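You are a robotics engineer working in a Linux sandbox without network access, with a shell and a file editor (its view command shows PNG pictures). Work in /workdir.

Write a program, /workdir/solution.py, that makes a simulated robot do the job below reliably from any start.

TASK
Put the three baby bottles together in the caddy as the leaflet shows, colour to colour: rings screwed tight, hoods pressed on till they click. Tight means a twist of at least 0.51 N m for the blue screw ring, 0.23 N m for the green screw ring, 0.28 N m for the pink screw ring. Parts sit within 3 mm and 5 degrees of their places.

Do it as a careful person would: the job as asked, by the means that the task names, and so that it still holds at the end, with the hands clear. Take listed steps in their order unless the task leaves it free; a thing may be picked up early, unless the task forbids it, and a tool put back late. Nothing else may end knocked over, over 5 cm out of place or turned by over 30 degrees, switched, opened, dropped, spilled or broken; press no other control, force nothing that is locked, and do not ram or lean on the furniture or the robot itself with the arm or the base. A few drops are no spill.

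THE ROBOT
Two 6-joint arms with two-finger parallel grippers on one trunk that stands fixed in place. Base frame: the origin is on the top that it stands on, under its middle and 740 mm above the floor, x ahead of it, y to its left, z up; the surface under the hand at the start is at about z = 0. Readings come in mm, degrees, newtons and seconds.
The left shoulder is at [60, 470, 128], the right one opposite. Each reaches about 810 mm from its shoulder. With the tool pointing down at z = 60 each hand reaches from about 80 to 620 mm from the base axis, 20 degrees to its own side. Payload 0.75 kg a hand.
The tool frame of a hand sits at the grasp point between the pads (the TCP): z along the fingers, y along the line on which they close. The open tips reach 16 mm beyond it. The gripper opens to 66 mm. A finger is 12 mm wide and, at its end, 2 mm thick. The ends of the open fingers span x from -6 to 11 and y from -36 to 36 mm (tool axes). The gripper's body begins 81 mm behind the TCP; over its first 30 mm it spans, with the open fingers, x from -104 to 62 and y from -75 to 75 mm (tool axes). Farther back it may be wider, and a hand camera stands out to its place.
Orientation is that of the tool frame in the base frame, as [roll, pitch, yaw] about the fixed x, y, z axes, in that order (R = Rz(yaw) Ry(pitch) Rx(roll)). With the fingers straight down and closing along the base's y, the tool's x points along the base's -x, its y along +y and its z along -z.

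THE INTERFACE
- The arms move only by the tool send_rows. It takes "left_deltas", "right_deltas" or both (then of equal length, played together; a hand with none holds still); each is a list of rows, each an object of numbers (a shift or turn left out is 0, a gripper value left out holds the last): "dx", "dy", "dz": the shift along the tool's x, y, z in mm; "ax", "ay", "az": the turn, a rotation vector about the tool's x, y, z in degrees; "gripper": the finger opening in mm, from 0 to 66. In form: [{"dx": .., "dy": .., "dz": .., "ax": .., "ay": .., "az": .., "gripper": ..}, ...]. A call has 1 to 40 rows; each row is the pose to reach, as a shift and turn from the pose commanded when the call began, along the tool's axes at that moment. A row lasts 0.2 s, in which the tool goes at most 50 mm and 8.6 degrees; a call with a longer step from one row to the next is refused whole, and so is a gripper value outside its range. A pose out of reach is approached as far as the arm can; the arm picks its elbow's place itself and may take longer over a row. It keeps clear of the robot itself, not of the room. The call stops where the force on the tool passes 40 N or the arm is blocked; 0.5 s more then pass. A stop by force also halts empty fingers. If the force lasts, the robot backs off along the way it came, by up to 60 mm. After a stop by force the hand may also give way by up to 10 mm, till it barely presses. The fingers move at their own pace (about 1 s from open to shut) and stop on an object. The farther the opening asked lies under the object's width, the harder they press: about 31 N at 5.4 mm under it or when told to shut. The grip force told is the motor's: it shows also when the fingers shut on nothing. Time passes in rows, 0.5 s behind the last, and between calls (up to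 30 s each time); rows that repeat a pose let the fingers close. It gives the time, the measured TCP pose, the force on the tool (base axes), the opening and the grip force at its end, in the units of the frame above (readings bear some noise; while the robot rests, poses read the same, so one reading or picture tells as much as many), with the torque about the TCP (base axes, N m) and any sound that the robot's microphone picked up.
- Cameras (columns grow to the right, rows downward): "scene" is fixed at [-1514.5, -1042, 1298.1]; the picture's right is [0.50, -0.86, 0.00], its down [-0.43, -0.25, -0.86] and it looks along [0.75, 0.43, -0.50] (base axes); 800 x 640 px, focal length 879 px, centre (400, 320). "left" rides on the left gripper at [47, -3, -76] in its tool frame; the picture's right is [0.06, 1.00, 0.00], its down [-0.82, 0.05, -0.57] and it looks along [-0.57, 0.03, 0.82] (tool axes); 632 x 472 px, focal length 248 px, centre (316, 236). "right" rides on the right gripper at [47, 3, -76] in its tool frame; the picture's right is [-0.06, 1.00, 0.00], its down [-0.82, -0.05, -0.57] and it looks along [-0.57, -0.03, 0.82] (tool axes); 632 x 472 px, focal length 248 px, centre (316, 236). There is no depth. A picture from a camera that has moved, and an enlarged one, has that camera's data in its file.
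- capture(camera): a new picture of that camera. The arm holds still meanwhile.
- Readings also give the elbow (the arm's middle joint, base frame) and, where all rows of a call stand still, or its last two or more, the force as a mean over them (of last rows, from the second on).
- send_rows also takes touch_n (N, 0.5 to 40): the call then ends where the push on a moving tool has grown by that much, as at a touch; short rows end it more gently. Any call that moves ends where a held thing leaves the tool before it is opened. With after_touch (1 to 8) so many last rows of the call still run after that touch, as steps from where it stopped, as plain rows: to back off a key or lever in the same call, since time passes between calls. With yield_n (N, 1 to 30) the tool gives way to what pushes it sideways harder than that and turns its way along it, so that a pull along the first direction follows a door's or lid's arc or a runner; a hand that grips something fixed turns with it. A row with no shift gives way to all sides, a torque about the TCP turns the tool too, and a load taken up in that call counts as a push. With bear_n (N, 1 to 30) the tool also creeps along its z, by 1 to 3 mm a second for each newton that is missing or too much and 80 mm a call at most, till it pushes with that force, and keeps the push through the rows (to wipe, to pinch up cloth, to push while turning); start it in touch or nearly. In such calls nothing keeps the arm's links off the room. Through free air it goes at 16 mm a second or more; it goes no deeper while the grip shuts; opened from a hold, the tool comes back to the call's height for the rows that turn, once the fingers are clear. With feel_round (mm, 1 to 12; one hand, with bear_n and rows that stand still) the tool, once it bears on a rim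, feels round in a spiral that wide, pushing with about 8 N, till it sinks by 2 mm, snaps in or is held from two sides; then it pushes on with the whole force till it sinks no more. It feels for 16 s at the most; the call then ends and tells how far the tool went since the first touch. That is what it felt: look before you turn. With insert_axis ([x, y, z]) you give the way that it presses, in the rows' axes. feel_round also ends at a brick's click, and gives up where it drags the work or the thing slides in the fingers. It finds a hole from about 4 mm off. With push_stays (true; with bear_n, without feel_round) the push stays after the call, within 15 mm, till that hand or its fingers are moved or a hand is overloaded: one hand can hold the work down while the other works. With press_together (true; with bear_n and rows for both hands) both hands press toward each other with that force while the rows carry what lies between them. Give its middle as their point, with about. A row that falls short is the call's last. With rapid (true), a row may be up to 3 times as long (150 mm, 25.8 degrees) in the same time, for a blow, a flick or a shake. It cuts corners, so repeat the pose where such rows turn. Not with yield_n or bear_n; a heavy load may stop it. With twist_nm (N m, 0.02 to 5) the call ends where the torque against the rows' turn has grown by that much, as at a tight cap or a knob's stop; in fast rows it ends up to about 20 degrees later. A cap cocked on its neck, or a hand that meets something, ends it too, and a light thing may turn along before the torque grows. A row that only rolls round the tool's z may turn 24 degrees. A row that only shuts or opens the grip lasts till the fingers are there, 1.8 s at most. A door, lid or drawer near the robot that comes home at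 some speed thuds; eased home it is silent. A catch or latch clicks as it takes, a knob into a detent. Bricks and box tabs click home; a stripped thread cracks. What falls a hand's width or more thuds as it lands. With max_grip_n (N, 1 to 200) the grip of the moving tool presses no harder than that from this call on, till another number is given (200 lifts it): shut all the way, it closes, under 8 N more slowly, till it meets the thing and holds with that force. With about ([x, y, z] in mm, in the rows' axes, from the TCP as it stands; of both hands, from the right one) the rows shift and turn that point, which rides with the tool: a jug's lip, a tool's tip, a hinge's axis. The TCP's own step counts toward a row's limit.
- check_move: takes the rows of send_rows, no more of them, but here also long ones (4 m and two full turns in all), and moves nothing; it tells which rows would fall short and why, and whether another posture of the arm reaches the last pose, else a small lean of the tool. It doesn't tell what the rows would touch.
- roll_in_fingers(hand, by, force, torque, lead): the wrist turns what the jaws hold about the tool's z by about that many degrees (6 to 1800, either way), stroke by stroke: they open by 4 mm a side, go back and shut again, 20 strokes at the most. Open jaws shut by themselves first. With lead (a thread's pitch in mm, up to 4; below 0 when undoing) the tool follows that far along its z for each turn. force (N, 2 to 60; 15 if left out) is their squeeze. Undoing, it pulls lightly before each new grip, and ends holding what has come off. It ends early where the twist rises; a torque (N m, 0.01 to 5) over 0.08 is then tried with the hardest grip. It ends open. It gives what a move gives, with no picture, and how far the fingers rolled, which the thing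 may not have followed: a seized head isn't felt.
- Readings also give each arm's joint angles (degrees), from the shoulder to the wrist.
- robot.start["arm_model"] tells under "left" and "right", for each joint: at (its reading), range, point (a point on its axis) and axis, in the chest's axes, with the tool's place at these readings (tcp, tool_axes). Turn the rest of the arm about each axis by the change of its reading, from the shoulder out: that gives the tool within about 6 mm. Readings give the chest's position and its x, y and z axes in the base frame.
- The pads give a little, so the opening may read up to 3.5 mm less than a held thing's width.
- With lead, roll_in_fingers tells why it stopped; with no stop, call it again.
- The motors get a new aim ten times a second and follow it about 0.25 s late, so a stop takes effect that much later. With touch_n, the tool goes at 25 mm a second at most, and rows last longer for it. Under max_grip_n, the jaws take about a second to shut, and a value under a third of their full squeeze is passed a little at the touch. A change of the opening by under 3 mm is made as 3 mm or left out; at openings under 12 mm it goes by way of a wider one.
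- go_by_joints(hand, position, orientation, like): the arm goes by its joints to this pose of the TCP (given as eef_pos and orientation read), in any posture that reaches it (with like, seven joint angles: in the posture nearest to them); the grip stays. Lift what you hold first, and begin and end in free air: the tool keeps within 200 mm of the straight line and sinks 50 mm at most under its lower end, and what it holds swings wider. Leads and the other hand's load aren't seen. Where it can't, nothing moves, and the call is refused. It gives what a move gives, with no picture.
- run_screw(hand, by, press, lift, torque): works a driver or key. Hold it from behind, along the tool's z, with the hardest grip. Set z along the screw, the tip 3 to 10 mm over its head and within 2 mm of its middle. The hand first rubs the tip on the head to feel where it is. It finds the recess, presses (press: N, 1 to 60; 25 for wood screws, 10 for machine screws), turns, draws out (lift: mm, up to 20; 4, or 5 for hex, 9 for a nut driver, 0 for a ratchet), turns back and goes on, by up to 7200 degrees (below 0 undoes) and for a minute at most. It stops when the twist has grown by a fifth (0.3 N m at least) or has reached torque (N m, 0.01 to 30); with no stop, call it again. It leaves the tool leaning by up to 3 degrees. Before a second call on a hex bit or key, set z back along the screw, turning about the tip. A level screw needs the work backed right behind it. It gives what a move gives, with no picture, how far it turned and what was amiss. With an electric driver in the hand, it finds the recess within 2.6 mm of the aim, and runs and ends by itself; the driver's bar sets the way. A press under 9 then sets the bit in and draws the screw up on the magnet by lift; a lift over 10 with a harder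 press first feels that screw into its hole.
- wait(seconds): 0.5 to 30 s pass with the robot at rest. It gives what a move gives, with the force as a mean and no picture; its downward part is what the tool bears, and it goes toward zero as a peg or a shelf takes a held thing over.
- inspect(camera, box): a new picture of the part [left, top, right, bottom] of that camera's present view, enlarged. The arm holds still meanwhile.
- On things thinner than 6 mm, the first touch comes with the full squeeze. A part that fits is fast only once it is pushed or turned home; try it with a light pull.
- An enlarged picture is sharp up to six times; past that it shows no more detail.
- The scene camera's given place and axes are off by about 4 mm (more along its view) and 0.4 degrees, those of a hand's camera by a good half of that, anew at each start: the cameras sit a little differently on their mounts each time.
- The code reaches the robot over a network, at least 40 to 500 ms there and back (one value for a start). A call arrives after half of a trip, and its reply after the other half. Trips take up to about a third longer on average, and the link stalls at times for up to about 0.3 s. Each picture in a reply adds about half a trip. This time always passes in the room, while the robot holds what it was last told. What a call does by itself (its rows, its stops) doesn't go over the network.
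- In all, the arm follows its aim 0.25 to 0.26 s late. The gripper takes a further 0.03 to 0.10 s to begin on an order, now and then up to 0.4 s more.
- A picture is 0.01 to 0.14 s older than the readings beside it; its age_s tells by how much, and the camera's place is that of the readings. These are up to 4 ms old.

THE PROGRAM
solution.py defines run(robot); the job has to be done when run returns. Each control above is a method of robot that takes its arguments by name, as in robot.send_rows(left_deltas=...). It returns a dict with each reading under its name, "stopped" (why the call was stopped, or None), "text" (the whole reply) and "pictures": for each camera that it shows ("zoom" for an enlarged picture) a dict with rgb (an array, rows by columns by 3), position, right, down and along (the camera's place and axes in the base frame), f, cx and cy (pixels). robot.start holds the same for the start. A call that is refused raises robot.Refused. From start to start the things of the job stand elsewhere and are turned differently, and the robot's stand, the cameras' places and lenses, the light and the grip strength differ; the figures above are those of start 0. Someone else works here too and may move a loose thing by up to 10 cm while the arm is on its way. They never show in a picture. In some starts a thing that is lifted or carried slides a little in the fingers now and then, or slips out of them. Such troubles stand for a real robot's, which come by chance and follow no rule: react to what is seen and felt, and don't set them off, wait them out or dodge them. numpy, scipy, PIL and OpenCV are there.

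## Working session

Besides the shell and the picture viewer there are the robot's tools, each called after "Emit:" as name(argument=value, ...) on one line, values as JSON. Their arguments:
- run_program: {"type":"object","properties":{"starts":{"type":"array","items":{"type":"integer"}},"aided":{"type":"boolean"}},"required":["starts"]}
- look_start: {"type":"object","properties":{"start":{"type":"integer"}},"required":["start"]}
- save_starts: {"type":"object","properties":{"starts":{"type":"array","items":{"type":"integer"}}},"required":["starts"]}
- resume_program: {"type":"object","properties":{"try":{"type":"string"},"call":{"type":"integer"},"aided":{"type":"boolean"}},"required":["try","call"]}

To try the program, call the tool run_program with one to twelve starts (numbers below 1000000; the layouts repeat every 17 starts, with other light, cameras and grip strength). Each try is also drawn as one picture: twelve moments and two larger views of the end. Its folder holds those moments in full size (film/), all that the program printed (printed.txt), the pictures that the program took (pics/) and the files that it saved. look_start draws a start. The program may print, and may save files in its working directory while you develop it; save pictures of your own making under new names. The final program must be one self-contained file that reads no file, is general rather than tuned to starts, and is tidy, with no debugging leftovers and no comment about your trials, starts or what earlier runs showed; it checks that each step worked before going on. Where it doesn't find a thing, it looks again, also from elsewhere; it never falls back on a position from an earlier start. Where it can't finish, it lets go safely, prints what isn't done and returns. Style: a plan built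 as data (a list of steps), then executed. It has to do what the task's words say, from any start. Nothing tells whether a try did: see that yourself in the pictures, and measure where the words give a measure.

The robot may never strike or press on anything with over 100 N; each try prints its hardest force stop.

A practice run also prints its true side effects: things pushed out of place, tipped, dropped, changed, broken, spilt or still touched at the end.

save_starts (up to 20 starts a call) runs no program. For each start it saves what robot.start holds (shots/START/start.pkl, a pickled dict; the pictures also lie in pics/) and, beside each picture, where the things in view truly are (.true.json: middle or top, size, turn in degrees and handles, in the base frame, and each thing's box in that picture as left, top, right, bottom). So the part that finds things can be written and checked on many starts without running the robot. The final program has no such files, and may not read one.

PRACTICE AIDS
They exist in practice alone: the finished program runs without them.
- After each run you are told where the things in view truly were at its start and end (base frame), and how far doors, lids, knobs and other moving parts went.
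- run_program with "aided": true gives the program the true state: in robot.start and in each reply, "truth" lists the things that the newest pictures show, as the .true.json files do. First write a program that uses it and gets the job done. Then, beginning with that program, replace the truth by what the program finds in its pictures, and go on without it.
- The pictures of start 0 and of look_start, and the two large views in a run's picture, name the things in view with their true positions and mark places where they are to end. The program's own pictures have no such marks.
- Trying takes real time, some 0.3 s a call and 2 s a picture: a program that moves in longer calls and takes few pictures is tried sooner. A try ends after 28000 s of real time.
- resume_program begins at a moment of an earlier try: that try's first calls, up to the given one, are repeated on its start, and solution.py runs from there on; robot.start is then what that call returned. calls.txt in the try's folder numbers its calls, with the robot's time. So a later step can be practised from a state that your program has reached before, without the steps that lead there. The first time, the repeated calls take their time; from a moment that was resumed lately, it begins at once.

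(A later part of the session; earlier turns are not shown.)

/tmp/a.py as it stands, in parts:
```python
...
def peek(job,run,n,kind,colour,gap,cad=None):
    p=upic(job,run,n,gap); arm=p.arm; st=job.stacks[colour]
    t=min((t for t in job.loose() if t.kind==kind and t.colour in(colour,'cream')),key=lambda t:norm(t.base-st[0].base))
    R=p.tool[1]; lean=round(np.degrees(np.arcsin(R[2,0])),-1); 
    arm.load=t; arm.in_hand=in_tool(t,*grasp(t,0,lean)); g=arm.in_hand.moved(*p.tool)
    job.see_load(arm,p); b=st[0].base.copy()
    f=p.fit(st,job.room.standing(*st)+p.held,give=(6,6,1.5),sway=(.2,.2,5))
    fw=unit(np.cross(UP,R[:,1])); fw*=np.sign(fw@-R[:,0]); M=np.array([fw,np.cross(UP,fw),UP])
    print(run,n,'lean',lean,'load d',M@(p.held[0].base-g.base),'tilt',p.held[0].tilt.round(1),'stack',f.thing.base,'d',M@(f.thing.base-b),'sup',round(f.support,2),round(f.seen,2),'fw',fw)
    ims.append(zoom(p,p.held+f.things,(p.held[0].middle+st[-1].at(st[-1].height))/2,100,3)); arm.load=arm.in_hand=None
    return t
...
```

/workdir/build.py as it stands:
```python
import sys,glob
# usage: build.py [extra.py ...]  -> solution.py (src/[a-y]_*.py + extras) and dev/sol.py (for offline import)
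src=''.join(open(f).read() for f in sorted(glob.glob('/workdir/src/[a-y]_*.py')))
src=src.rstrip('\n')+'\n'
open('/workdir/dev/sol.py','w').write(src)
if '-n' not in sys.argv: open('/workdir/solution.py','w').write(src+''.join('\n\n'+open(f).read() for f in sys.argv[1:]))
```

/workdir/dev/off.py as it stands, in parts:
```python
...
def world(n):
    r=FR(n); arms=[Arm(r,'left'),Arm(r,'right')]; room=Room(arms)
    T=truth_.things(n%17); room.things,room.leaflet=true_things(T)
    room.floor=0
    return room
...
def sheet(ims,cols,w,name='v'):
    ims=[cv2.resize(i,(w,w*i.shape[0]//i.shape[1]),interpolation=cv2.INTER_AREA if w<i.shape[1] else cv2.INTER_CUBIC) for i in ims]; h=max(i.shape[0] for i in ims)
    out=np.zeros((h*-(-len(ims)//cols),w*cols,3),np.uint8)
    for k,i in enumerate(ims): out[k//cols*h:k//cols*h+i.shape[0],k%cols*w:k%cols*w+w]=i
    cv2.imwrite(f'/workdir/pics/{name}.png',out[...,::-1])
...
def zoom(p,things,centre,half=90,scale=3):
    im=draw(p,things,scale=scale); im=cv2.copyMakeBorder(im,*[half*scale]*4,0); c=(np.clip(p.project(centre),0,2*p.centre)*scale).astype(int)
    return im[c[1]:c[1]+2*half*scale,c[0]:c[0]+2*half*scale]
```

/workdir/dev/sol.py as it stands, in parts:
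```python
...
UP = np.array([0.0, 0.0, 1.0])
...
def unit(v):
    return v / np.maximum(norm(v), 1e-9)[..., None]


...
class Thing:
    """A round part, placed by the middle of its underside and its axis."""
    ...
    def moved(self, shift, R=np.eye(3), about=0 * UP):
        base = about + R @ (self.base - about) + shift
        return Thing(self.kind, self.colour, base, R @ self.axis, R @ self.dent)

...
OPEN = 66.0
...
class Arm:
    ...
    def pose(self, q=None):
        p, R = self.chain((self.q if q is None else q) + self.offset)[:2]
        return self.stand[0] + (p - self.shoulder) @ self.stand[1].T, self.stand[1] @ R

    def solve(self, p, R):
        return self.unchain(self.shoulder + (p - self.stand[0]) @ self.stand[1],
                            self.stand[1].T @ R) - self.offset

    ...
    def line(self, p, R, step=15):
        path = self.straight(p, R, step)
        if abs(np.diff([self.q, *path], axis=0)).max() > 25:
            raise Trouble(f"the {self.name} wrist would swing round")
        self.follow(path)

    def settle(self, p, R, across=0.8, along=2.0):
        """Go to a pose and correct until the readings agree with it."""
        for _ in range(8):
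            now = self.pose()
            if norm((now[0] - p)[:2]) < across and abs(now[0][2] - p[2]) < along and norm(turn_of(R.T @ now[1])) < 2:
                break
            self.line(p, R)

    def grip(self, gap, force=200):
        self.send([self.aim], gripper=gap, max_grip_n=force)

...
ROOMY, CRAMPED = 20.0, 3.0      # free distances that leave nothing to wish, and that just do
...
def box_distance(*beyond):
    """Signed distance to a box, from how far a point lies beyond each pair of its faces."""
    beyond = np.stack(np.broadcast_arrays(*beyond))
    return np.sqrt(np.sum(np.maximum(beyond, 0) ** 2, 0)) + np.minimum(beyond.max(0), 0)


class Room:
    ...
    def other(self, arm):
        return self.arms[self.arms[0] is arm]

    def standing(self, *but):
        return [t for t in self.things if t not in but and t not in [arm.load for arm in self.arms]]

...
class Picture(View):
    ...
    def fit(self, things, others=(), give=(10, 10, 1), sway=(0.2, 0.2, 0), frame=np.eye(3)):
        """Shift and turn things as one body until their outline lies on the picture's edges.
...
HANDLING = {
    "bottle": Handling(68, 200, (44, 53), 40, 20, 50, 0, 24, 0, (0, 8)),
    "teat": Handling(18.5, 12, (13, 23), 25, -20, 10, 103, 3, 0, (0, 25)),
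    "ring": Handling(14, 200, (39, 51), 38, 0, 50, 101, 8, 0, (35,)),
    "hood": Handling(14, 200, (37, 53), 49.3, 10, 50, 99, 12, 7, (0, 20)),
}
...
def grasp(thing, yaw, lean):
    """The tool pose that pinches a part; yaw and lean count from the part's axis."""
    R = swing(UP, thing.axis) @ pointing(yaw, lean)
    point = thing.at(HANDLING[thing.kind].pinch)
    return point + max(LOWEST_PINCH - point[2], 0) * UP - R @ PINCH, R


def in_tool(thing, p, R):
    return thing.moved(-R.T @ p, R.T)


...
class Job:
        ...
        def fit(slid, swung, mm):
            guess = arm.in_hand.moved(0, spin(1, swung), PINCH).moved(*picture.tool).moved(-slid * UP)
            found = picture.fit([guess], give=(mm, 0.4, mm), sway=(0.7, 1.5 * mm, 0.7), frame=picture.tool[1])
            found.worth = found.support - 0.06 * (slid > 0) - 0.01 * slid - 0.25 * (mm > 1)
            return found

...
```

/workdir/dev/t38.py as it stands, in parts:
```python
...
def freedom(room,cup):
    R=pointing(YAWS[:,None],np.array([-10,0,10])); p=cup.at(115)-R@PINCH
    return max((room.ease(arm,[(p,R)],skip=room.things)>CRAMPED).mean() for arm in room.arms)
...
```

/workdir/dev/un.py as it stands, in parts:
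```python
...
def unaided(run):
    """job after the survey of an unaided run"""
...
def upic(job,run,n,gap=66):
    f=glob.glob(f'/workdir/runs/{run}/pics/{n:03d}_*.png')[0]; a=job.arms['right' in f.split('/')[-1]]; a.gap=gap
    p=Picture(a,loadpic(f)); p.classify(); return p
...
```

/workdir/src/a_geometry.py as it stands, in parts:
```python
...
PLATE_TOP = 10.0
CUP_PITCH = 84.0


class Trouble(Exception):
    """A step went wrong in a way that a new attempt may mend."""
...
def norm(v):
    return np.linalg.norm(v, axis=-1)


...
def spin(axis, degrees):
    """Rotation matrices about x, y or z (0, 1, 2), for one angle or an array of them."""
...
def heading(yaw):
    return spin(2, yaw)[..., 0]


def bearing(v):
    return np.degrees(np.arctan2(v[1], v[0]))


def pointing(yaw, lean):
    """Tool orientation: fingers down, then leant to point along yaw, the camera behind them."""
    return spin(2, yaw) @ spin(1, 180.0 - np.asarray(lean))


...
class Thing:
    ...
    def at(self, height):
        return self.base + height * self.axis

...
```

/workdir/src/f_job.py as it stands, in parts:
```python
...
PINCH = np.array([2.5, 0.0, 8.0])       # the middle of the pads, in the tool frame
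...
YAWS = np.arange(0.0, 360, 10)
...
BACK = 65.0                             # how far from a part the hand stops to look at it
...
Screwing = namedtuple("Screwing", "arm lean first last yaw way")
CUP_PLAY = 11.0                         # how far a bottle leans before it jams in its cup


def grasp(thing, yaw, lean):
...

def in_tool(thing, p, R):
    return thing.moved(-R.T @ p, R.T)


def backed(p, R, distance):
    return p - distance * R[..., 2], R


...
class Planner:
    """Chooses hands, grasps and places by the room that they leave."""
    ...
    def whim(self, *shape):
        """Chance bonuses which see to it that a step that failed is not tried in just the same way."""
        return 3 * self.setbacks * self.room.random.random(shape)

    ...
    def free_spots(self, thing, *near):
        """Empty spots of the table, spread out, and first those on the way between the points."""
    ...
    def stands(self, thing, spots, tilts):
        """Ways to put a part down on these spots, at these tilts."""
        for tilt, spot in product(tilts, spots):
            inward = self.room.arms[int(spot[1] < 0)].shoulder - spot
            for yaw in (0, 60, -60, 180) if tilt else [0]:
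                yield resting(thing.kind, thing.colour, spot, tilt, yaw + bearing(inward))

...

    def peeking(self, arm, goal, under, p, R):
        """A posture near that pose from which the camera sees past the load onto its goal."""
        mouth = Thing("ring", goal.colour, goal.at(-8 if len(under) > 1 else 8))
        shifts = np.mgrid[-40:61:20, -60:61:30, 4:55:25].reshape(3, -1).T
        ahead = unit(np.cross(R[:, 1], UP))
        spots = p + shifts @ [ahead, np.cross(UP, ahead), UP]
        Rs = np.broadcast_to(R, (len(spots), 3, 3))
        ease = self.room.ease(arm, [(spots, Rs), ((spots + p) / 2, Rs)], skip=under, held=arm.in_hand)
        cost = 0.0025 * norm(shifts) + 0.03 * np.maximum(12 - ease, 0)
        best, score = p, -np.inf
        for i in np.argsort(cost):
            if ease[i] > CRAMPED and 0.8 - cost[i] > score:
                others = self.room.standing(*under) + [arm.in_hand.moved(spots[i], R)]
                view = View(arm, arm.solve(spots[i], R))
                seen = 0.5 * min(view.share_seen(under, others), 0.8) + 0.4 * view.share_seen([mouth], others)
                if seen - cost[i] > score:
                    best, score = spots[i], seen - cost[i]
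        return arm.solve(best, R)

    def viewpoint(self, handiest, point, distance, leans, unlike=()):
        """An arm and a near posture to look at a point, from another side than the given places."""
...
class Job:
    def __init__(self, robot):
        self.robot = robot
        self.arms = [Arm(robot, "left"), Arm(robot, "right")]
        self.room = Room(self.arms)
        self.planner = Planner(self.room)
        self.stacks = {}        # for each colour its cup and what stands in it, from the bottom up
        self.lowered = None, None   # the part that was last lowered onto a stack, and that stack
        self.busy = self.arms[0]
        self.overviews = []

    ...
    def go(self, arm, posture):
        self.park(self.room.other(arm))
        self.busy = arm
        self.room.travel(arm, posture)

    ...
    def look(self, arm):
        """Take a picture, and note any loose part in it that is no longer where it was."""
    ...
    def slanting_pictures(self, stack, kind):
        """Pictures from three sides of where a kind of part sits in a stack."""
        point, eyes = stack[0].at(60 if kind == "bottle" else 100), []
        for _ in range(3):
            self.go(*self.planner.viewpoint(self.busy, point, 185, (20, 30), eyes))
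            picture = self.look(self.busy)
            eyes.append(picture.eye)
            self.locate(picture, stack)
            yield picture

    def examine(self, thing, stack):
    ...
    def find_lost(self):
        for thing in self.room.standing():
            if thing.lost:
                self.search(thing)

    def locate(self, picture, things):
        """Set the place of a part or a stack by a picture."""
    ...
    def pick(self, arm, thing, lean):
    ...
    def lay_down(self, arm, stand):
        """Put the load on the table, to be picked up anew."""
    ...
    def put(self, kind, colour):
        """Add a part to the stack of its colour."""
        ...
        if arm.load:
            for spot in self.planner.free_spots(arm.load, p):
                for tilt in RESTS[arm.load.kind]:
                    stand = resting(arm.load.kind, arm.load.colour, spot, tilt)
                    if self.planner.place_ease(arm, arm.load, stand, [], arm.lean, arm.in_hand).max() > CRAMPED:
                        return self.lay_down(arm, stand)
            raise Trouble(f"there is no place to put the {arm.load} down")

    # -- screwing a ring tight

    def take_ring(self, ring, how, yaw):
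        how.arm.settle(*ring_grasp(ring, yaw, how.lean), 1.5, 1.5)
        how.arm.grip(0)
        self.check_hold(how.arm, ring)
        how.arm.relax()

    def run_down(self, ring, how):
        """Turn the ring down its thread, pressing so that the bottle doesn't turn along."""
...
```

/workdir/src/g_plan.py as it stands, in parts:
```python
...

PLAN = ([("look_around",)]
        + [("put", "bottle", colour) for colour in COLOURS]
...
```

View /workdir/pics/v.png

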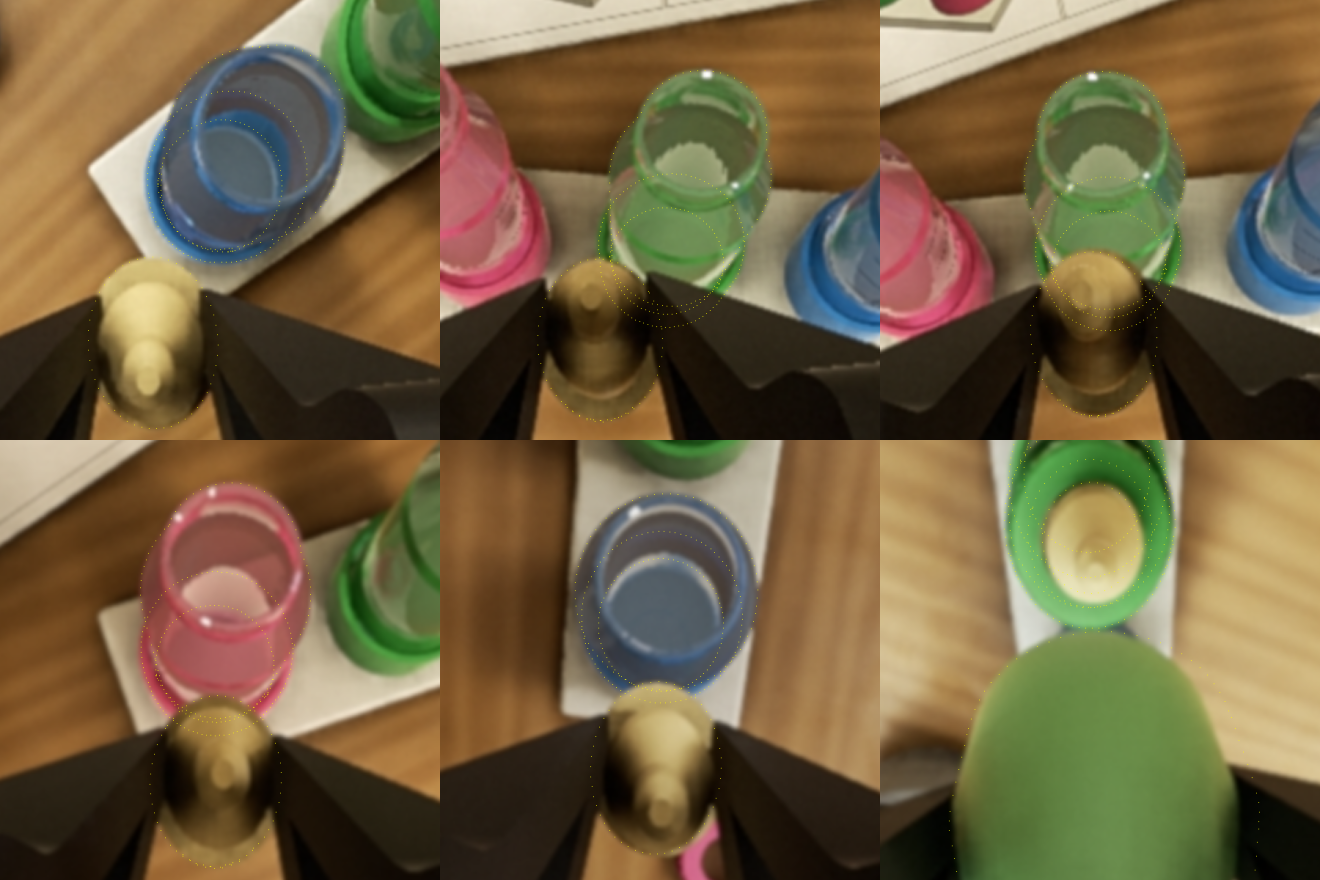

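```bash
cd /workdir; sed -i 's/lean=round(np.degrees/lean=-round(np.degrees/' /tmp/a.py; python3 /tmp/a.py | grep -v check; python3 dev/t31.py 050 051 052 053 054 055 | cut -c1-170
```

```text
061_start205 175 lean -20.0 load d [2.3 0.  1. ] tilt 1.8 stack [ 403.4 -206.    10.4] d [ 0.6 -0.2  0.4] sup 0.94 1.0 fw [ 0.8 -0.6 -0. ]
061_start205 218 lean -40.0 load d [-0.4  0.1 -0.3] tilt 0.1 stack [ 413.  -122.    10.5] d [ 2.2 -0.3  0.5] sup 0.83 0.7 fw [-1.  0. -0.]
061_start205 269 lean -40.0 load d [-2.9 -0.3  0.5] tilt 1.2 stack [ 414.  -121.3   10.7] d [ 1.4 -0.8  0.7] sup 0.83 0.69 fw [-1.   0.2 -0. ]
061_start205 306 lean -30.0 load d [-0.7  0.1 -0.5] tilt 1.1 stack [427.6 -41.3  10.5] d [-1.2  1.7  0.5] sup 0.85 0.79 fw [-0.9  0.5 -0. ]
059_start213 179 lean -20.0 load d [ 2.3 -0.3  0.2] tilt 1.1 stack [325.4  41.3  10.1] d [0.6 1.5 0.1] sup 0.8 0.85 fw [ 0.  1. -0.]
061_start212 783 lean 10.0 load d [-0.5  1.1 -1.6] tilt 4.7 stack [196.4 -38.2   9.4] d [ 0.6 -1.6 -0.6] sup 0.83 0.92 fw [-0.9 -0.3  0. ]
055_start151 247 l lean -40 err [ 0.0  1.0] rel [-1.8 -0.8 -0.6] load [ 2.2  2.6  0.6] bottle [ 0.4  1.8  0.0] sup 0.90 0.65 pick [-2.4  0.7] tilt 0
055_start162 275 l lean -40 err [-1.3  0.6] rel [-1.5 -0.4 -1.2] load [-2.1  6.8  1.2] bottle [-3.7  6.4  0.0] sup 0.88 0.70 pick [-4.5 -4.6] tilt 0
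055_start150 261 l lean -30 err [-1.0 -1.0] rel [-0.4 -0.2  1.5] load [-3.5 -1.5 -1.6] bottle [-3.9 -1.6 -0.1] sup 0.88 0.77 pick [ 4.0  0.5] tilt 0
055_start151 221 r lean -30 err [-0.9 -0.5] rel [ 0.5  0.3  0.7] load [-1.7  0.7 -0.8] bottle [-1.2  1.0 -0.1] sup 0.92 1.00 pick [-1.4 -2.3] tilt 0
055_start152 220 l lean -30 err [ 0.0  0.0] rel [ 0.0 -0.3  3.2] load [-3.1  6.9 -3.4] bottle [-3.1  6.6 -0.2] sup 0.73 0.87 pick [-5.8  0.9] tilt 0
050_start142 187 l lean -20 err [-0.2 -1.0] rel [-0.2 -0.8 -0.4] load [ 0.0  2.2  0.3] bottle [-0.2  1.4 -0.1] sup 0.86 0.88 pick [-2.3 -0.8] tilt 0
050_start148 197 l lean -20 err [ 0.6  0.8] rel [-0.8 -0.8  0.1] load [-1.4  1.0 -0.1] bottle [-2.2  0.2  0.0] sup 0.89 0.90 pick [ 1.0 -1.6] tilt 0
051_start159 179 l lean -20 err [ 0.0  0.0] rel [-0.4 -0.4  6.0] load [ 0.1  3.3 -6.0] bottle [-0.3  2.9  0.0] sup 0.72 0.91 pick [-3.1 -0.2] tilt 0
053_start147 235 r lean -20 err [ 0.2  1.4] rel [ 0.2  0.2  1.1] load [-1.2  2.0 -1.1] bottle [-0.9  2.2  0.0] sup 0.90 0.95 pick [-0.4  1.7] tilt 0
053_start147 262 l lean -20 err [ 2.2 -0.6] rel [-0.2 -0.6  1.9] load [ 2.1 -0.7 -1.9] bottle [ 1.9 -1.3  0.0] sup 0.81 0.85 pick [ 1.7  0.8] tilt 0
053_start147 290 l lean -20 err [ 1.4  0.4] rel [-0.4 -0.5 -0.7] load [ 2.4  0.6  0.7] bottle [ 2.0  0.2  0.0] sup 0.81 0.87 pick [ 0.3  1.6] tilt 0
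055_start150 199 l lean -20 err [-0.3  0.9] rel [ 1.6  0.6 -2.2] load [-6.3  1.7  2.0] bottle [-4.7  2.3 -0.2] sup 0.90 1.00 pick [-1.4 -3.0] tilt 0
055_start150 230 r lean -20 err [ 1.0 -0.0] rel [ 0.7  1.0  0.6] load [ 4.0  2.7 -0.5] bottle [ 4.8  3.7  0.1] sup 0.86 1.00 pick [ 3.5  3.1] tilt 0
055_start151 272 l lean -20 err [ 0.9  0.3] rel [ 0.1 -0.6  4.6] load [ 0.5  2.6 -4.6] bottle [ 0.6  2.0  0.0] sup 0.95 0.86 pick [ 0.5  3.0] tilt 0
055_start152 194 r lean -20 err [-0.3 -1.4] rel [-0.7  0.5  1.3] load [ 4.5  3.4 -1.4] bottle [ 3.8  3.9 -0.1] sup 0.77 1.00 pick [-3.0  4.6] tilt 0
055_start152 251 l lean -20 err [ 0.7 -0.7] rel [ 0.7 -1.1  2.5] load [-6.3  3.6 -2.7] bottle [-5.6  2.5 -0.2] sup 0.90 0.87 pick [-2.0 -3.9] tilt 0
055_start162 225 l lean -20 err [ 1.8  1.3] rel [-0.2 -0.0  0.0] load [ 6.6  1.4  0.0] bottle [ 6.5  1.4  0.0] sup 0.91 0.86 pick [ 0.1  6.5] tilt 0
055_start162 249 l lean -20 err [ 0.2  2.2] rel [-0.8 -0.2  1.6] load [ 6.7  2.8 -1.6] bottle [ 6.0  2.6  0.0] sup 0.91 0.85 pick [ 4.6 -4.1] tilt 0
050_start136 227 l lean  10 err [ 1.0  0.1] rel [-0.1  0.2 -0.1] load [-0.8 -5.2  0.0] bottle [-0.9 -5.0 -0.1] sup 0.79 1.00 pick [-3.7 -2.4] tilt 0
050_start137 153 r lean  10 err [-1.0  0.3] rel [-0.3  0.9  2.0] load [-2.3 -5.6 -2.1] bottle [-2.7 -4.6 -0.1] sup 0.86 0.91 pick [-5.1 -3.8] tilt 0
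050_start138 170 l lean  10 err [-0.6 -0.8] rel [ 0.2 -0.8  0.6] load [-0.4 -3.6 -0.7] bottle [-0.2 -4.3 -0.1] sup 0.90 0.95 pick [ 0.2 -3.1] tilt 0
050_start138 194 l lean  10 err [ 0.0  0.0] rel [ 0.6 -0.5  0.4] load [-1.4 -3.6 -0.6] bottle [-0.7 -4.1 -0.2] sup 0.87 1.00 pick [-1.5 -3.0] tilt 0
050_start140 184 l lean  10 err [ 0.0 -1.0] rel [-0.7 -0.3  0.4] load [ 6.6  0.5 -0.3] bottle [ 5.9  0.2  0.1] sup 0.89 0.94 pick [ 6.2 -1.0] tilt 0
050_start140 209 l lean  10 err [ 0.0  0.0] rel [-1.1 -0.3  0.6] load [ 6.6 -0.8 -0.6] bottle [ 5.5 -1.1  0.0] sup 0.81 1.00 pick [ 4.8 -4.4] tilt 0
050_start142 214 l lean  10 err [-1.7  1.1] rel [-2.7 -0.4  1.9] load [ 2.5 -1.3 -1.9] bottle [-0.1 -1.7  0.0] sup 0.89 0.93 pick [-1.5 -3.6] tilt 0
050_start148 229 l lean  10 err [-2.2 -0.3] rel [-2.1  0.8  1.1] load [ 4.2 -1.2 -1.1] bottle [ 2.2 -0.4  0.0] sup 0.80 1.00 pick [ 1.2 -0.2] tilt 0
051_start141 159 l lean  10 err [-0.1  1.0] rel [ 0.1 -0.3 -0.2] load [-3.2 -7.8  0.1] bottle [-3.1 -8.1 -0.1] sup 0.87 0.91 pick [ 1.0 -5.7] tilt 0
051_start141 183 l lean  10 err [-1.5  1.3] rel [-1.8 -0.5  1.1] load [ 3.9 -6.4 -1.2] bottle [ 2.1 -6.9 -0.1] sup 0.92 0.90 pick [  2.8 -11.2] tilt 0
051_start141 209 l lean  10 err [ 0.9 -0.4] rel [-1.4 -0.2  0.7] load [-4.5 -3.3 -0.6] bottle [-5.9 -3.5  0.1] sup 0.93 1.00 pick [ -4.0 -12.6] tilt 0
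051_start143 155 r lean  10 err [-1.7  1.4] rel [-1.3 -0.2  1.3] load [ 1.2 -3.3 -1.2] bottle [-0.1 -3.5  0.1] sup 0.91 0.90 pick [ 0.4 -3.2] tilt 0
051_start143 180 r lean  10 err [ 0.5  1.3] rel [ 0.7 -0.4 -1.3] load [-0.5 -2.8  1.4] bottle [ 0.3 -3.3  0.1] sup 0.89 1.00 pick [ 2.3 -2.4] tilt 0
051_start145 154 l lean  10 err [-1.2  0.8] rel [-1.0  0.7  0.9] load [ 2.2 -6.0 -0.9] bottle [ 1.2 -5.3  0.0] sup 0.85 0.93 pick [ 4.0 -4.3] tilt 0
051_start146 150 r lean  10 err [-2.0  0.0] rel [-1.1  0.3  1.8] load [ 1.0 -1.0 -1.8] bottle [-0.1 -0.7  0.0] sup 0.90 0.94 pick [ 0.1 -0.7] tilt 0
051_start159 212 l lean  10 err [ 0.9 -0.4] rel [-0.6  0.5  1.1] load [-1.4  0.2 -1.0] bottle [-2.0  0.6  0.1] sup 0.86 0.85 pick [-2.9  3.6] tilt 0
050_start136 164 l lean  20 err [-3.6  2.2] rel [-2.9  0.3  1.7] load [ 7.2  0.2 -1.8] bottle [ 4.3  0.6 -0.1] sup 0.75 0.82 pick [ 6.1  1.5] tilt 35
050_start136 252 l lean  20 err [-2.2  0.4] rel [-2.7  0.1  0.7] load [ 4.6 -3.7 -1.0] bottle [ 1.9 -3.6 -0.3] sup 0.79 0.81 pick [-0.2 -3.5] tilt 0
050_start140 160 l lean  20 err [-0.1 -1.0] rel [ 0.1 -0.7  0.0] load [ 6.4 -0.8  0.2] bottle [ 6.5 -1.6  0.2] sup 0.81 0.84 pick [ 6.2  0.1] tilt 0
050_start142 163 l lean  20 err [ 0.4  0.9] rel [-1.4  0.6  1.1] load [ 2.9 -0.9 -0.9] bottle [ 1.5 -0.3  0.2] sup 0.98 0.87 pick [ 2.3 -1.2] tilt 0
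050_start148 170 l lean  20 err [-0.8 -1.2] rel [-1.0  0.8 -0.2] load [ 4.0 -2.5  0.3] bottle [ 3.0 -1.6  0.1] sup 0.88 0.83 pick [ 3.1 -0.6] tilt 0
051_start145 178 l lean  20 err [-1.2  0.8] rel [-1.7  1.0  0.8] load [ 3.4 -6.2 -0.7] bottle [ 1.7 -5.2  0.1] sup 0.80 0.83 pick [ 1.3 -4.8] tilt 0
051_start146 175 l lean  20 err [-1.0 -0.0] rel [ 0.0 -0.8  0.9] load [ 0.6 -0.1 -1.1] bottle [ 0.6 -0.9 -0.2] sup 0.78 0.88 pick [ 2.0  0.2] tilt 0
051_start146 202 l lean  20 err [-2.0  2.3] rel [-0.4  0.8  0.7] load [ 1.3  0.2 -0.9] bottle [ 0.8  1.0 -0.2] sup 0.93 0.76 pick [ 0.6 -0.9] tilt 0
051_start159 154 l lean  20 err [ 0.8  1.8] rel [-0.8  0.7  1.9] load [ 2.3 -1.8 -1.8] bottle [ 1.5 -1.1  0.1] sup 0.96 0.78 pick [ 2.2 -2.1] tilt 0
050_start137 253 l lean  30 err [-1.2 -0.8] rel [-2.0 -0.4  0.9] load [ 5.3  4.2 -0.8] bottle [ 3.3  3.8  0.1] sup 0.71 0.81 pick [ 5.5  5.7] tilt 0
050_start138 220 l lean  30 err [ 0.0  0.0] rel [ 0.0 -0.6 -0.2] load [ 0.9 -4.2  0.3] bottle [ 0.9 -4.8  0.1] sup 0.81 0.68 pick [-4.2 -0.5] tilt 0
051_start145 203 l lean  30 err [-3.5 -0.9] rel [-3.6 -1.6  0.2] load [ 1.5 -4.5 -0.2] bottle [-2.1 -6.0  0.0] sup 0.82 0.74 pick [ 1.2 -5.1] tilt 42
050_start137 183 l lean  40 err [-4.1 -0.9] rel [-4.6  0.5 -0.1] load [ 8.8  2.6 -0.1] bottle [ 4.1  3.2 -0.2] sup 0.58 0.53 pick [ 5.1  5.6] tilt 45
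051_start147 168 l lean  40 err [-5.2 -1.2] rel [-5.3 -0.0  0.0] load [ 3.8  0.3  0.5] bottle [-1.5  0.3  0.5] sup 0.86 0.88 pick [ 3.4 -0.9] tilt 73
051_start143 215 l lean  50 err [-2.4  3.5] rel [-1.8 -0.3  1.7] load [ 1.7  4.3 -2.6] bottle [-0.1  4.0 -0.9] sup 0.94 0.44 pick [-4.8  6.2] tilt 0
```

View /workdir/pics/v.png

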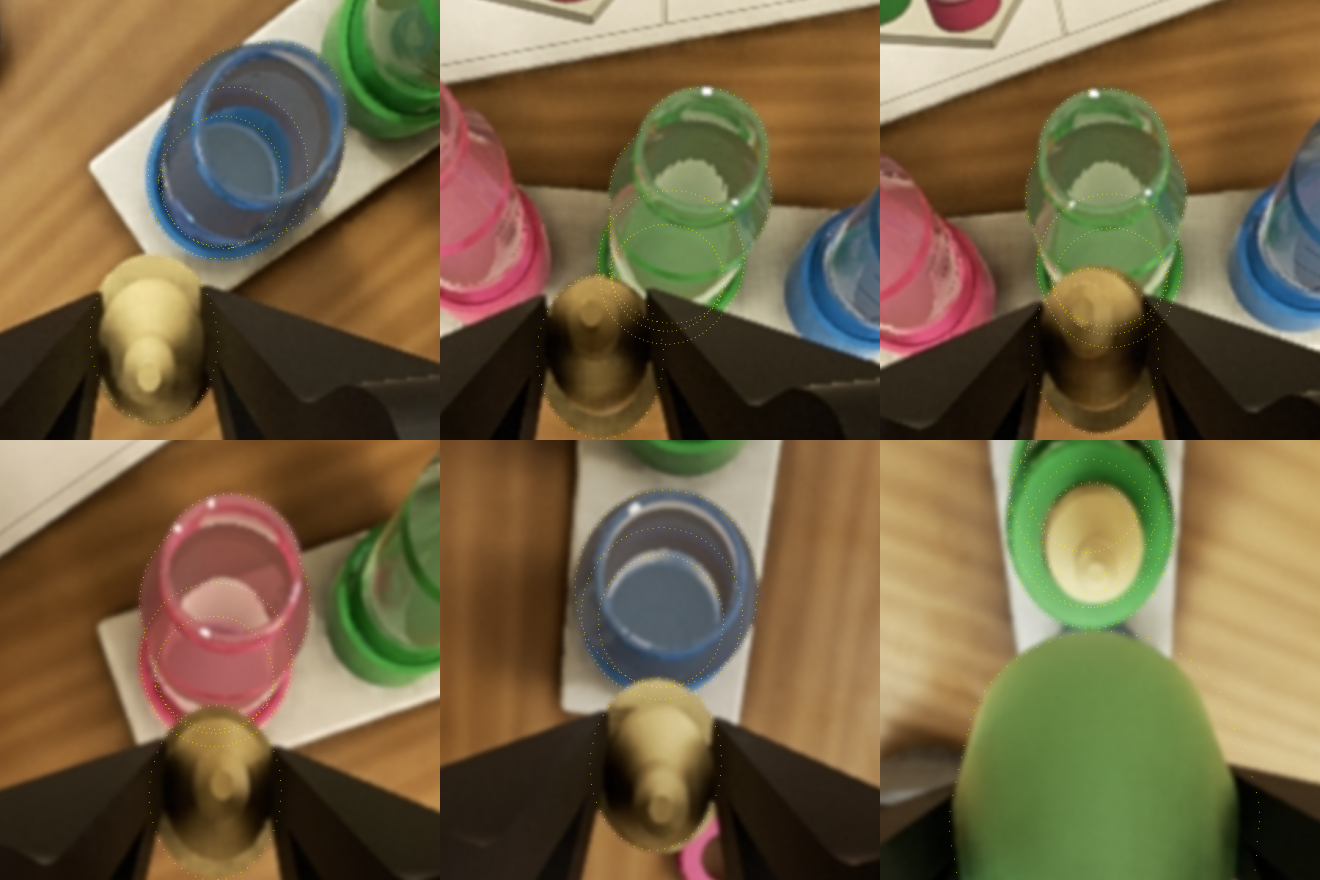

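```bash
cd /workdir; cat > /tmp/a.py <<'E'
import sys; sys.path.insert(0,'/workdir/dev')
from un import *
np.set_printoptions(precision=1)
ims=[]
def peek(job,run,n,kind,gap):
    p=upic(job,run,n,gap); arm=p.arm; t=Thing(kind,'cream' if kind=='teat' else 'green',[0,0,100])
    R=p.tool[1]; lean=-round(np.degrees(np.arcsin(R[2,0])),-1)
    h=in_tool(t,*grasp(t,0,lean)); h.dent=np.array([0,max(1-gap/HANDLING[kind].soft,0),0]); g=h.moved(*p.tool)
    fw=unit(np.cross(UP,R[:,1])); fw*=np.sign(fw@-R[:,0]); M=np.array([fw,np.cross(UP,fw),UP])
    print(run,n,lean); best=None
    for slid in (0,3,6):
        row=[]
        for dx in (-4,-2,0,2,4):
            f=p.fit([g.moved(dx*fw-slid*UP)],give=(.7,.4,.7),sway=(.7,1,.7),frame=R); row.append(f"{f.support:.2f} {M@(f.thing.base-g.base)}")
            if best is None or f.support>best.support: best=f
        print('  ',' | '.join(row))
    ims.append(zoom(p,best.things,best.thing.middle,45 if kind=='teat' else 90,5))
run='061_start205'; job=unaided(run)
for n in (175,218,269,306): peek(job,run,n,'teat',19)
run='059_start213'; job=unaided(run); peek(job,run,179,'teat',19)
run='061_start212'; job=unaided(run); peek(job,run,783,'hood',45)
sheet(ims,3,440)
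E
python3 /tmp/a.py; grep -h -o "picked teat.*gap [0-9.]*" runs/05[0-5]*/printed.txt | awk '{print $5,$7}' | sort -n | tr '\n' ';'; grep -h -o "picked [a-z]* hood.*gap [0-9.]*" runs/05[0-5]*/printed.txt | awk '{print $6,$8}' | sort -n | tr '\n' ';'
```

```text
061_start205 175 -20.0
   0.37 [-3.9 -0.2 -0.3] | 0.45 [-1.3  0.2 -0.1] | 0.96 [2.3 0.  1. ] | 0.91 [2.3 0.  0.8] | 0.89 [ 2.3 -0.   0.7]
   0.42 [-3.8 -0.2 -3. ] | 0.52 [-0.4  0.5 -3. ] | 0.81 [ 1.9 -0.2 -2.6] | 0.74 [ 1.9 -0.3 -2.7] | 0.67 [ 2.7  0.7 -2.3]
   0.38 [-4.  -0.2 -6. ] | 0.73 [ 0.8  0.1 -6.2] | 0.75 [ 0.9  0.1 -6.4] | 0.81 [ 1.1  0.1 -6.6] | 0.84 [ 1.2  0.1 -6.8]
061_start205 218 -40.0
   0.64 [-5.4  0.7 -0.4] | 1.00 [-0.5  0.1 -0.6] | 1.00 [-0.4  0.1 -0.3] | 1.00 [-0.4  0.1 -0. ] | 0.31 [ 4.6  0.  -0.2]
   0.67 [-6.   0.6 -2.9] | 1.00 [-0.9  0.1 -2.9] | 1.00 [-0.8  0.1 -2.6] | 1.00 [-0.8  0.1 -2.5] | 0.19 [ 4.3  0.1 -3. ]
   0.97 [-1.4  0.  -5.6] | 1.00 [-1.3  0.  -5.3] | 1.00 [-1.3 -0.  -5. ] | 1.00 [-1.2  0.  -5. ] | 0.33 [ 3.2  0.  -6.1]
061_start205 269 -40.0
   0.99 [-3.  -0.4 -0.1] | 0.98 [-2.9 -0.3  0.2] | 0.98 [-2.9 -0.3  0.5] | 0.39 [2.9 0.2 0.1] | 0.37 [ 3.1 -0.   0.3]
   1.00 [-3.5 -0.5 -2.4] | 0.97 [-3.4 -0.4 -2.1] | 0.98 [-3.3 -0.3 -1.8] | 0.33 [ 3.   0.2 -3. ] | 0.29 [ 3.2 -0.  -3. ]
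   0.89 [-4.2 -0.8 -4.9] | 0.67 [-2.9  0.1 -6.3] | 0.61 [-3.3  0.1 -5.4] | 0.28 [ 2.9 -0.  -5.9] | 0.31 [ 3.6 -0.  -6.1]
061_start205 306 -30.0
   0.40 [-4.8  0.5 -0. ] | 0.92 [-0.7  0.2 -0.6] | 0.90 [-0.7  0.2 -0.5] | 0.90 [-0.6  0.1 -0.3] | 0.43 [2.2 0.1 0.3]
   0.43 [-4.5  0.6 -3. ] | 0.86 [-0.9  0.2 -3. ] | 0.88 [-0.9  0.2 -2.9] | 0.55 [ 1.2  0.  -3.3] | 0.47 [ 1.5  0.1 -2.8]
   0.70 [-1.4  0.  -5.9] | 0.71 [-1.3  0.  -5.6] | 0.75 [-1.2  0.1 -5.4] | 0.79 [ 0.4  0.6 -6.5] | 0.79 [ 0.5  0.5 -6.3]
059_start213 179 -20.0
   0.24 [-3.4 -0.1  0.1] | 0.90 [ 2.3 -0.3  0.3] | 0.90 [ 2.3 -0.3  0.2] | 0.90 [ 2.3 -0.3  0.1] | 0.87 [ 2.4 -0.4  0.2]
   0.23 [-2.6  0.  -2.8] | 0.24 [-1.6  0.  -3.1] | 0.94 [ 2.6 -0.3 -2.3] | 0.94 [ 2.6 -0.3 -2.4] | 0.92 [ 2.6 -0.3 -2.5]
   0.21 [-2.1 -0.1 -5.7] | 0.74 [ 1.6 -0.3 -6.3] | 0.64 [ 1.8 -0.3 -6.3] | 0.82 [ 2.8 -0.3 -4.9] | 0.82 [ 2.9 -0.3 -5. ]
061_start212 783 10.0
   0.19 [-4.6 -0.1  0.5] | 0.54 [-0.7  0.3 -0.2] | 0.57 [-0.1 -0.2 -0.7] | 0.74 [ 0.3 -0.4 -1.4] | 0.63 [ 1.2 -0.5 -2. ]
   0.19 [-3.7 -0.  -3.2] | 0.70 [ 0.2 -0.4 -1.4] | 0.63 [ 0.5 -0.5 -2.6] | 0.72 [ 0.7 -0.5 -2.9] | 0.61 [ 2.8  0.  -2.9]
   0.17 [-3.3 -0.1 -5.5] | 0.58 [ 1.1 -0.5 -4.4] | 0.55 [ 1.2 -0.6 -4.9] | 0.54 [ 1.4 -0.6 -5.4] | 0.50 [ 1.6 -0.6 -6. ]
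-40 18.4;-40 18.4;-40 18.5;-30 18.2;-30 18.6;-30 18.6;-20 18.0;-20 18.3;-20 18.4;-20 18.4;-20 18.4;-20 18.4;-20 18.4;-20 18.5;-20 18.5;-20 18.6;-20 18.6;-20 18.6;-20 18.6;-20 18.7;-10 18.2;-10 18.5;0 18.4;10 16.2;10 18.1;10 18.2;10 18.2;10 18.2;10 18.3;10 18.3;10 18.3;10 18.3;10 18.4;10 18.4;10 18.4;10 18.5;10 18.5;10 18.5;10 18.6;10 18.7;20 15.2;20 18.0;20 18.2;20 18.4;20 18.4;20 18.4;20 18.4;20 18.4;20 18.5;20 18.6;20 18.6;30 18.0;30 18.5;30 18.6;40 17.7;40 18.3;40 18.4;50 18.2;-100 42.3;-90 42.4;-40 43.2;-30 43.3;-20 43.2;0 43.5;10 42.2;10 42.2;10 42.4;10 42.6;10 42.6;10 42.7;10 42.7;10 42.8;10 42.9;10 42.9;10 43.0;10 43.0;10 43.0;10 43.0;10 43.2;10 43.2;10 43.4;10 43.7;10 43.7;10 43.8;10 44.1;20 42.8;20 43.2;20 43.7;20 43.8;30 42.1;30 42.4;30 42.8;30 43.8;40 43.2;55 43.0;80 42.6;
```

View /workdir/pics/v.png

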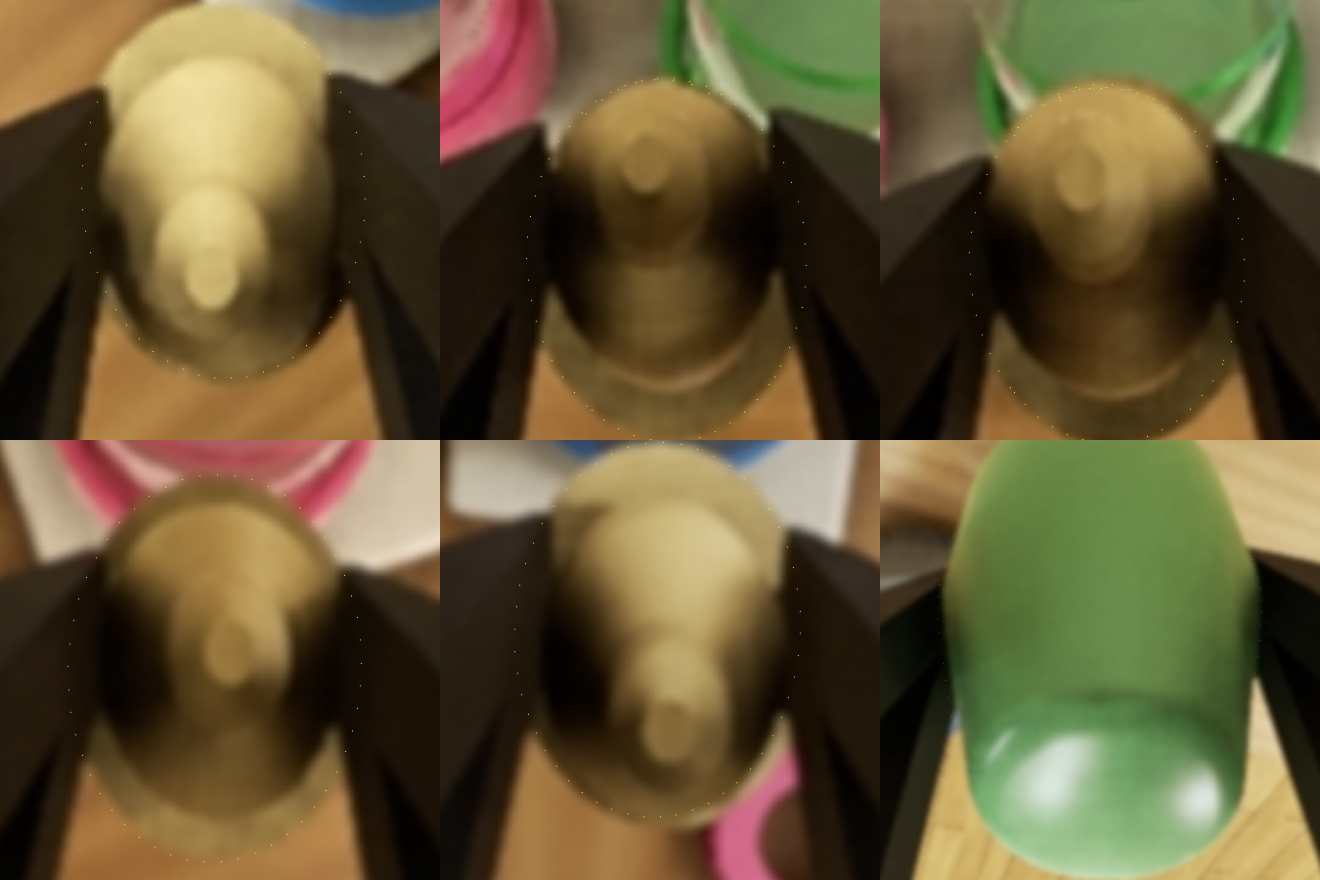

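```bash
cd /workdir; python3 - <<'E'
import sys; sys.path.insert(0,'dev'); from ed import *
sub('a_geometry.py','''CUP_PITCH = 84.0
''','''PLATE_REACH = np.array([125.0, 39.0])   # along and across the row of cups
CUP_PITCH = 84.0
''')
sub('f_job.py','''CUP_PLAY = 11.0                         # how far a bottle leans before it jams in its cup
''','''CUP_PLAY = 11.0                         # how far a bottle leans before it jams in its cup
CADDY_SHIFT, CADDY_TURN = 32.0, 21.0    # how far the caddy may be slid, well short of being out of place
''')
sub('f_job.py','''def in_tool(thing, p, R):''','''def wall_grasp(cups, yaw, lean):
    """The tool pose that pinches the wall of the middle cup; yaw counts from the row of cups."""
    R = pointing(bearing(cups[2].base - cups[0].base) + yaw, lean)
    return cups[1].at(17) + (cups[1].radius - 2) * R[:, 1] - R @ PINCH, R


def in_tool(thing, p, R):''')
sub('f_job.py','''    def peeking(self, arm, goal, under, p, R):''','''    def freedom(self, cups):
        """Over the worst of the cups: the share of nearly upright poses that a hand can take."""
        R = pointing(YAWS[:, None], np.array([-10, 0, 10]))
        ease = lambda arm, cup: self.room.ease(arm, [(cup.at(115) - R @ PINCH, R)], skip=self.room.things)
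        return min(max((ease(arm, cup) > CRAMPED).mean() for arm in self.room.arms) for cup in cups)

    def in_the_way(self, cups, berth):
        """The parts that the caddy would meet on its way to other places for its cups."""
        parts, free = self.room.standing(*cups), np.inf
        for share in (0.5, 0.75, 1):
            first, middle, last = (a.base + share * (b.base - a.base) for a, b in zip(cups, berth))
            spots = ([t.middle for t in parts] - middle) @ spin(2, bearing(last - first))
            free = np.minimum(free, box_distance(*(abs(spots[:, :2]) - PLATE_REACH).T))
        return [t for t, distance in zip(parts, free) if distance < t.radius + 8]

    def berth(self, cups):
        """Places for the cups, near the present ones, that leave the hands most freedom."""
        berths = [[cup.moved(CADDY_SHIFT * heading(way), spin(2, yaw), cups[1].base) for cup in cups]
                  for way, yaw in product(YAWS, np.linspace(-CADDY_TURN, CADDY_TURN, 7))]
        return max(berths, key=lambda berth: self.freedom(berth) - 0.03 * len(self.in_the_way(cups, berth)))

    def aside(self, thing, berth):
        """Where to put a part out of the caddy's way, and the arm and lean for that."""
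        grasps = self.grasps(thing)
        for stand in self.stands(thing, self.free_spots(thing, thing.middle), [0]):
            carry = min(norm(stand.base - cup.base) for cup in berth) > 120 and self.carry(thing, grasps, stand)
            if carry:
                return stand, carry
        raise Trouble(f"no hand can take the {thing} out of the way")

    def dragging(self, cups, berth):
        """The arm, yaw and lean with which to slide the caddy."""
        def worth(arm, yaw, lean):
            poses = [backed(*wall_grasp(at, yaw, lean), back) for at in (cups, berth) for back in (0, BACK)]
            ease = self.room.ease(arm, poses, skip=cups)
            return ease - 0.2 * abs(lean) + self.whim() if ease > CRAMPED else -np.inf

        best = max(product(self.room.arms, (0, 180), range(-30, 31, 10)), key=lambda option: worth(*option))
        if worth(*best) == -np.inf:
            raise Trouble("no hand has room to take the caddy")
        return best

    def peeking(self, arm, goal, under, p, R):''')
sub('f_job.py','''    # -- screwing a ring tight
''','''    # -- making room

    def make_room(self):
        """Where the hands would be too cramped to screw a ring tight, slide the caddy a little."""
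        self.find_lost()
        cups = [stack[0] for stack in self.stacks.values()]
        if self.planner.setbacks > 4 or not self.berth and self.planner.freedom(cups) > 0.1:
            return
        berth = self.berth or self.planner.berth(cups)
        for thing in self.planner.in_the_way(cups, berth):
            stand, (arm, lean) = self.planner.aside(thing, berth)
            self.pick(arm, thing, lean)
            self.lay_down(arm, stand)
            self.find_lost()
        arm, yaw, lean = self.planner.dragging(cups, berth)
        self.go(arm, arm.solve(*backed(*wall_grasp(cups, yaw, lean), BACK)))
        self.locate(self.look(arm), cups[1:] + cups[:1])
        if self.planner.in_the_way(cups, berth) or norm(cups[1].base - berth[1].base) > CADDY_SHIFT + 10:
            raise Trouble("something has moved")
        self.berth = berth
        arm.line(*backed(*wall_grasp(cups, yaw, lean), 20))
        arm.settle(*wall_grasp(cups, yaw, lean), 2, 1.5)
        arm.grip(0)
        for cup in cups:
            cup.lost = True
        arm.line(*wall_grasp(berth, yaw, lean), 6)
        arm.grip(OPEN)
        for cup, place in zip(cups, berth):
            cup.base = place.base
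        arm.line(*backed(*arm.pose(), BACK))
        self.find_lost()
        if max(norm(cup.base - place.base) for cup, place in zip(cups, berth)) > 7:
            raise Trouble("the caddy has not followed the hand")

    # -- screwing a ring tight
''')
sub('f_job.py','''        self.busy = self.arms[0]
''','''        self.berth = None           # where the cups are to be slid to
        self.busy = self.arms[0]
''')
sub('g_plan.py','[("look_around",)]','[("look_around",), ("make_room",)]')
# parts askew on a stack
sub('f_job.py','''        point, eyes = stack[0].at(60 if kind == "bottle" else 100), []
        for _ in range(3):
            self.go(*self.planner.viewpoint(self.busy, point, 185, (20, 30), eyes))
            picture = self.look(self.busy)
            eyes.append(picture.eye)
            self.locate(picture, stack)
            yield picture
''','''        point, misses = stack[0].at(60 if kind == "bottle" else 100), 0
        sides = [other[0].base for other in self.stacks.values() if other is not stack]
        for _ in range(3):
            self.go(*self.planner.viewpoint(self.busy, point, 185, (20, 30), sides))
            picture = self.look(self.busy)
            sides.append(picture.eye)
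            try:
                self.locate(picture, stack[:2] if misses else stack)
            except Trouble:
                misses += 1
                if misses == 3:
                    raise
            else:
                yield picture
''')
E
python3 build.py -n; cat > /tmp/a.py <<'E'
import sys; sys.path.insert(0,'/workdir/dev')
from off import *
import time
for n in (6,8,13):
    room=world(n); P=Planner(room); cups=[t for t in room.things if t.kind=='cup']; t0=time.time()
    b=P.berth(cups); w=P.in_the_way(cups,b); print(n,b[1].base-cups[1].base,bearing(b[2].base-b[0].base)-bearing(cups[2].base-cups[0].base),P.freedom(b),list(map(str,w)),time.time()-t0)
    for t in w:
        s,(a,l)=P.aside(t,b); print('  aside',t,t.base,s.base,a.name,l); t.put(s)
    a,y,l=P.dragging(cups,b); print('  ',a.name,y,l,room.ease(a,[backed(*wall_grasp(at,y,l),k) for at in(cups,b) for k in(0,65)],skip=cups))
E
python3 /tmp/a.py
```

```text
6 [31.5 -5.6  0. ] -21.000000000000007 0.25925925925925924 ['green bottle'] 3.258174419403076
  aside green bottle [322. -86.   0.] [420. -30.   0.] right 20
   left 0 -20 19.83246895002148
8 [ 30.1 -10.9   0. ] 21.0 0.4351851851851852 [] 3.140160083770752
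   right 180 0 20.0
13 [31.5  5.6  0. ] -21.000000000000007 0.6851851851851852 [] 3.2070579528808594
   left 0 0 20.0
```

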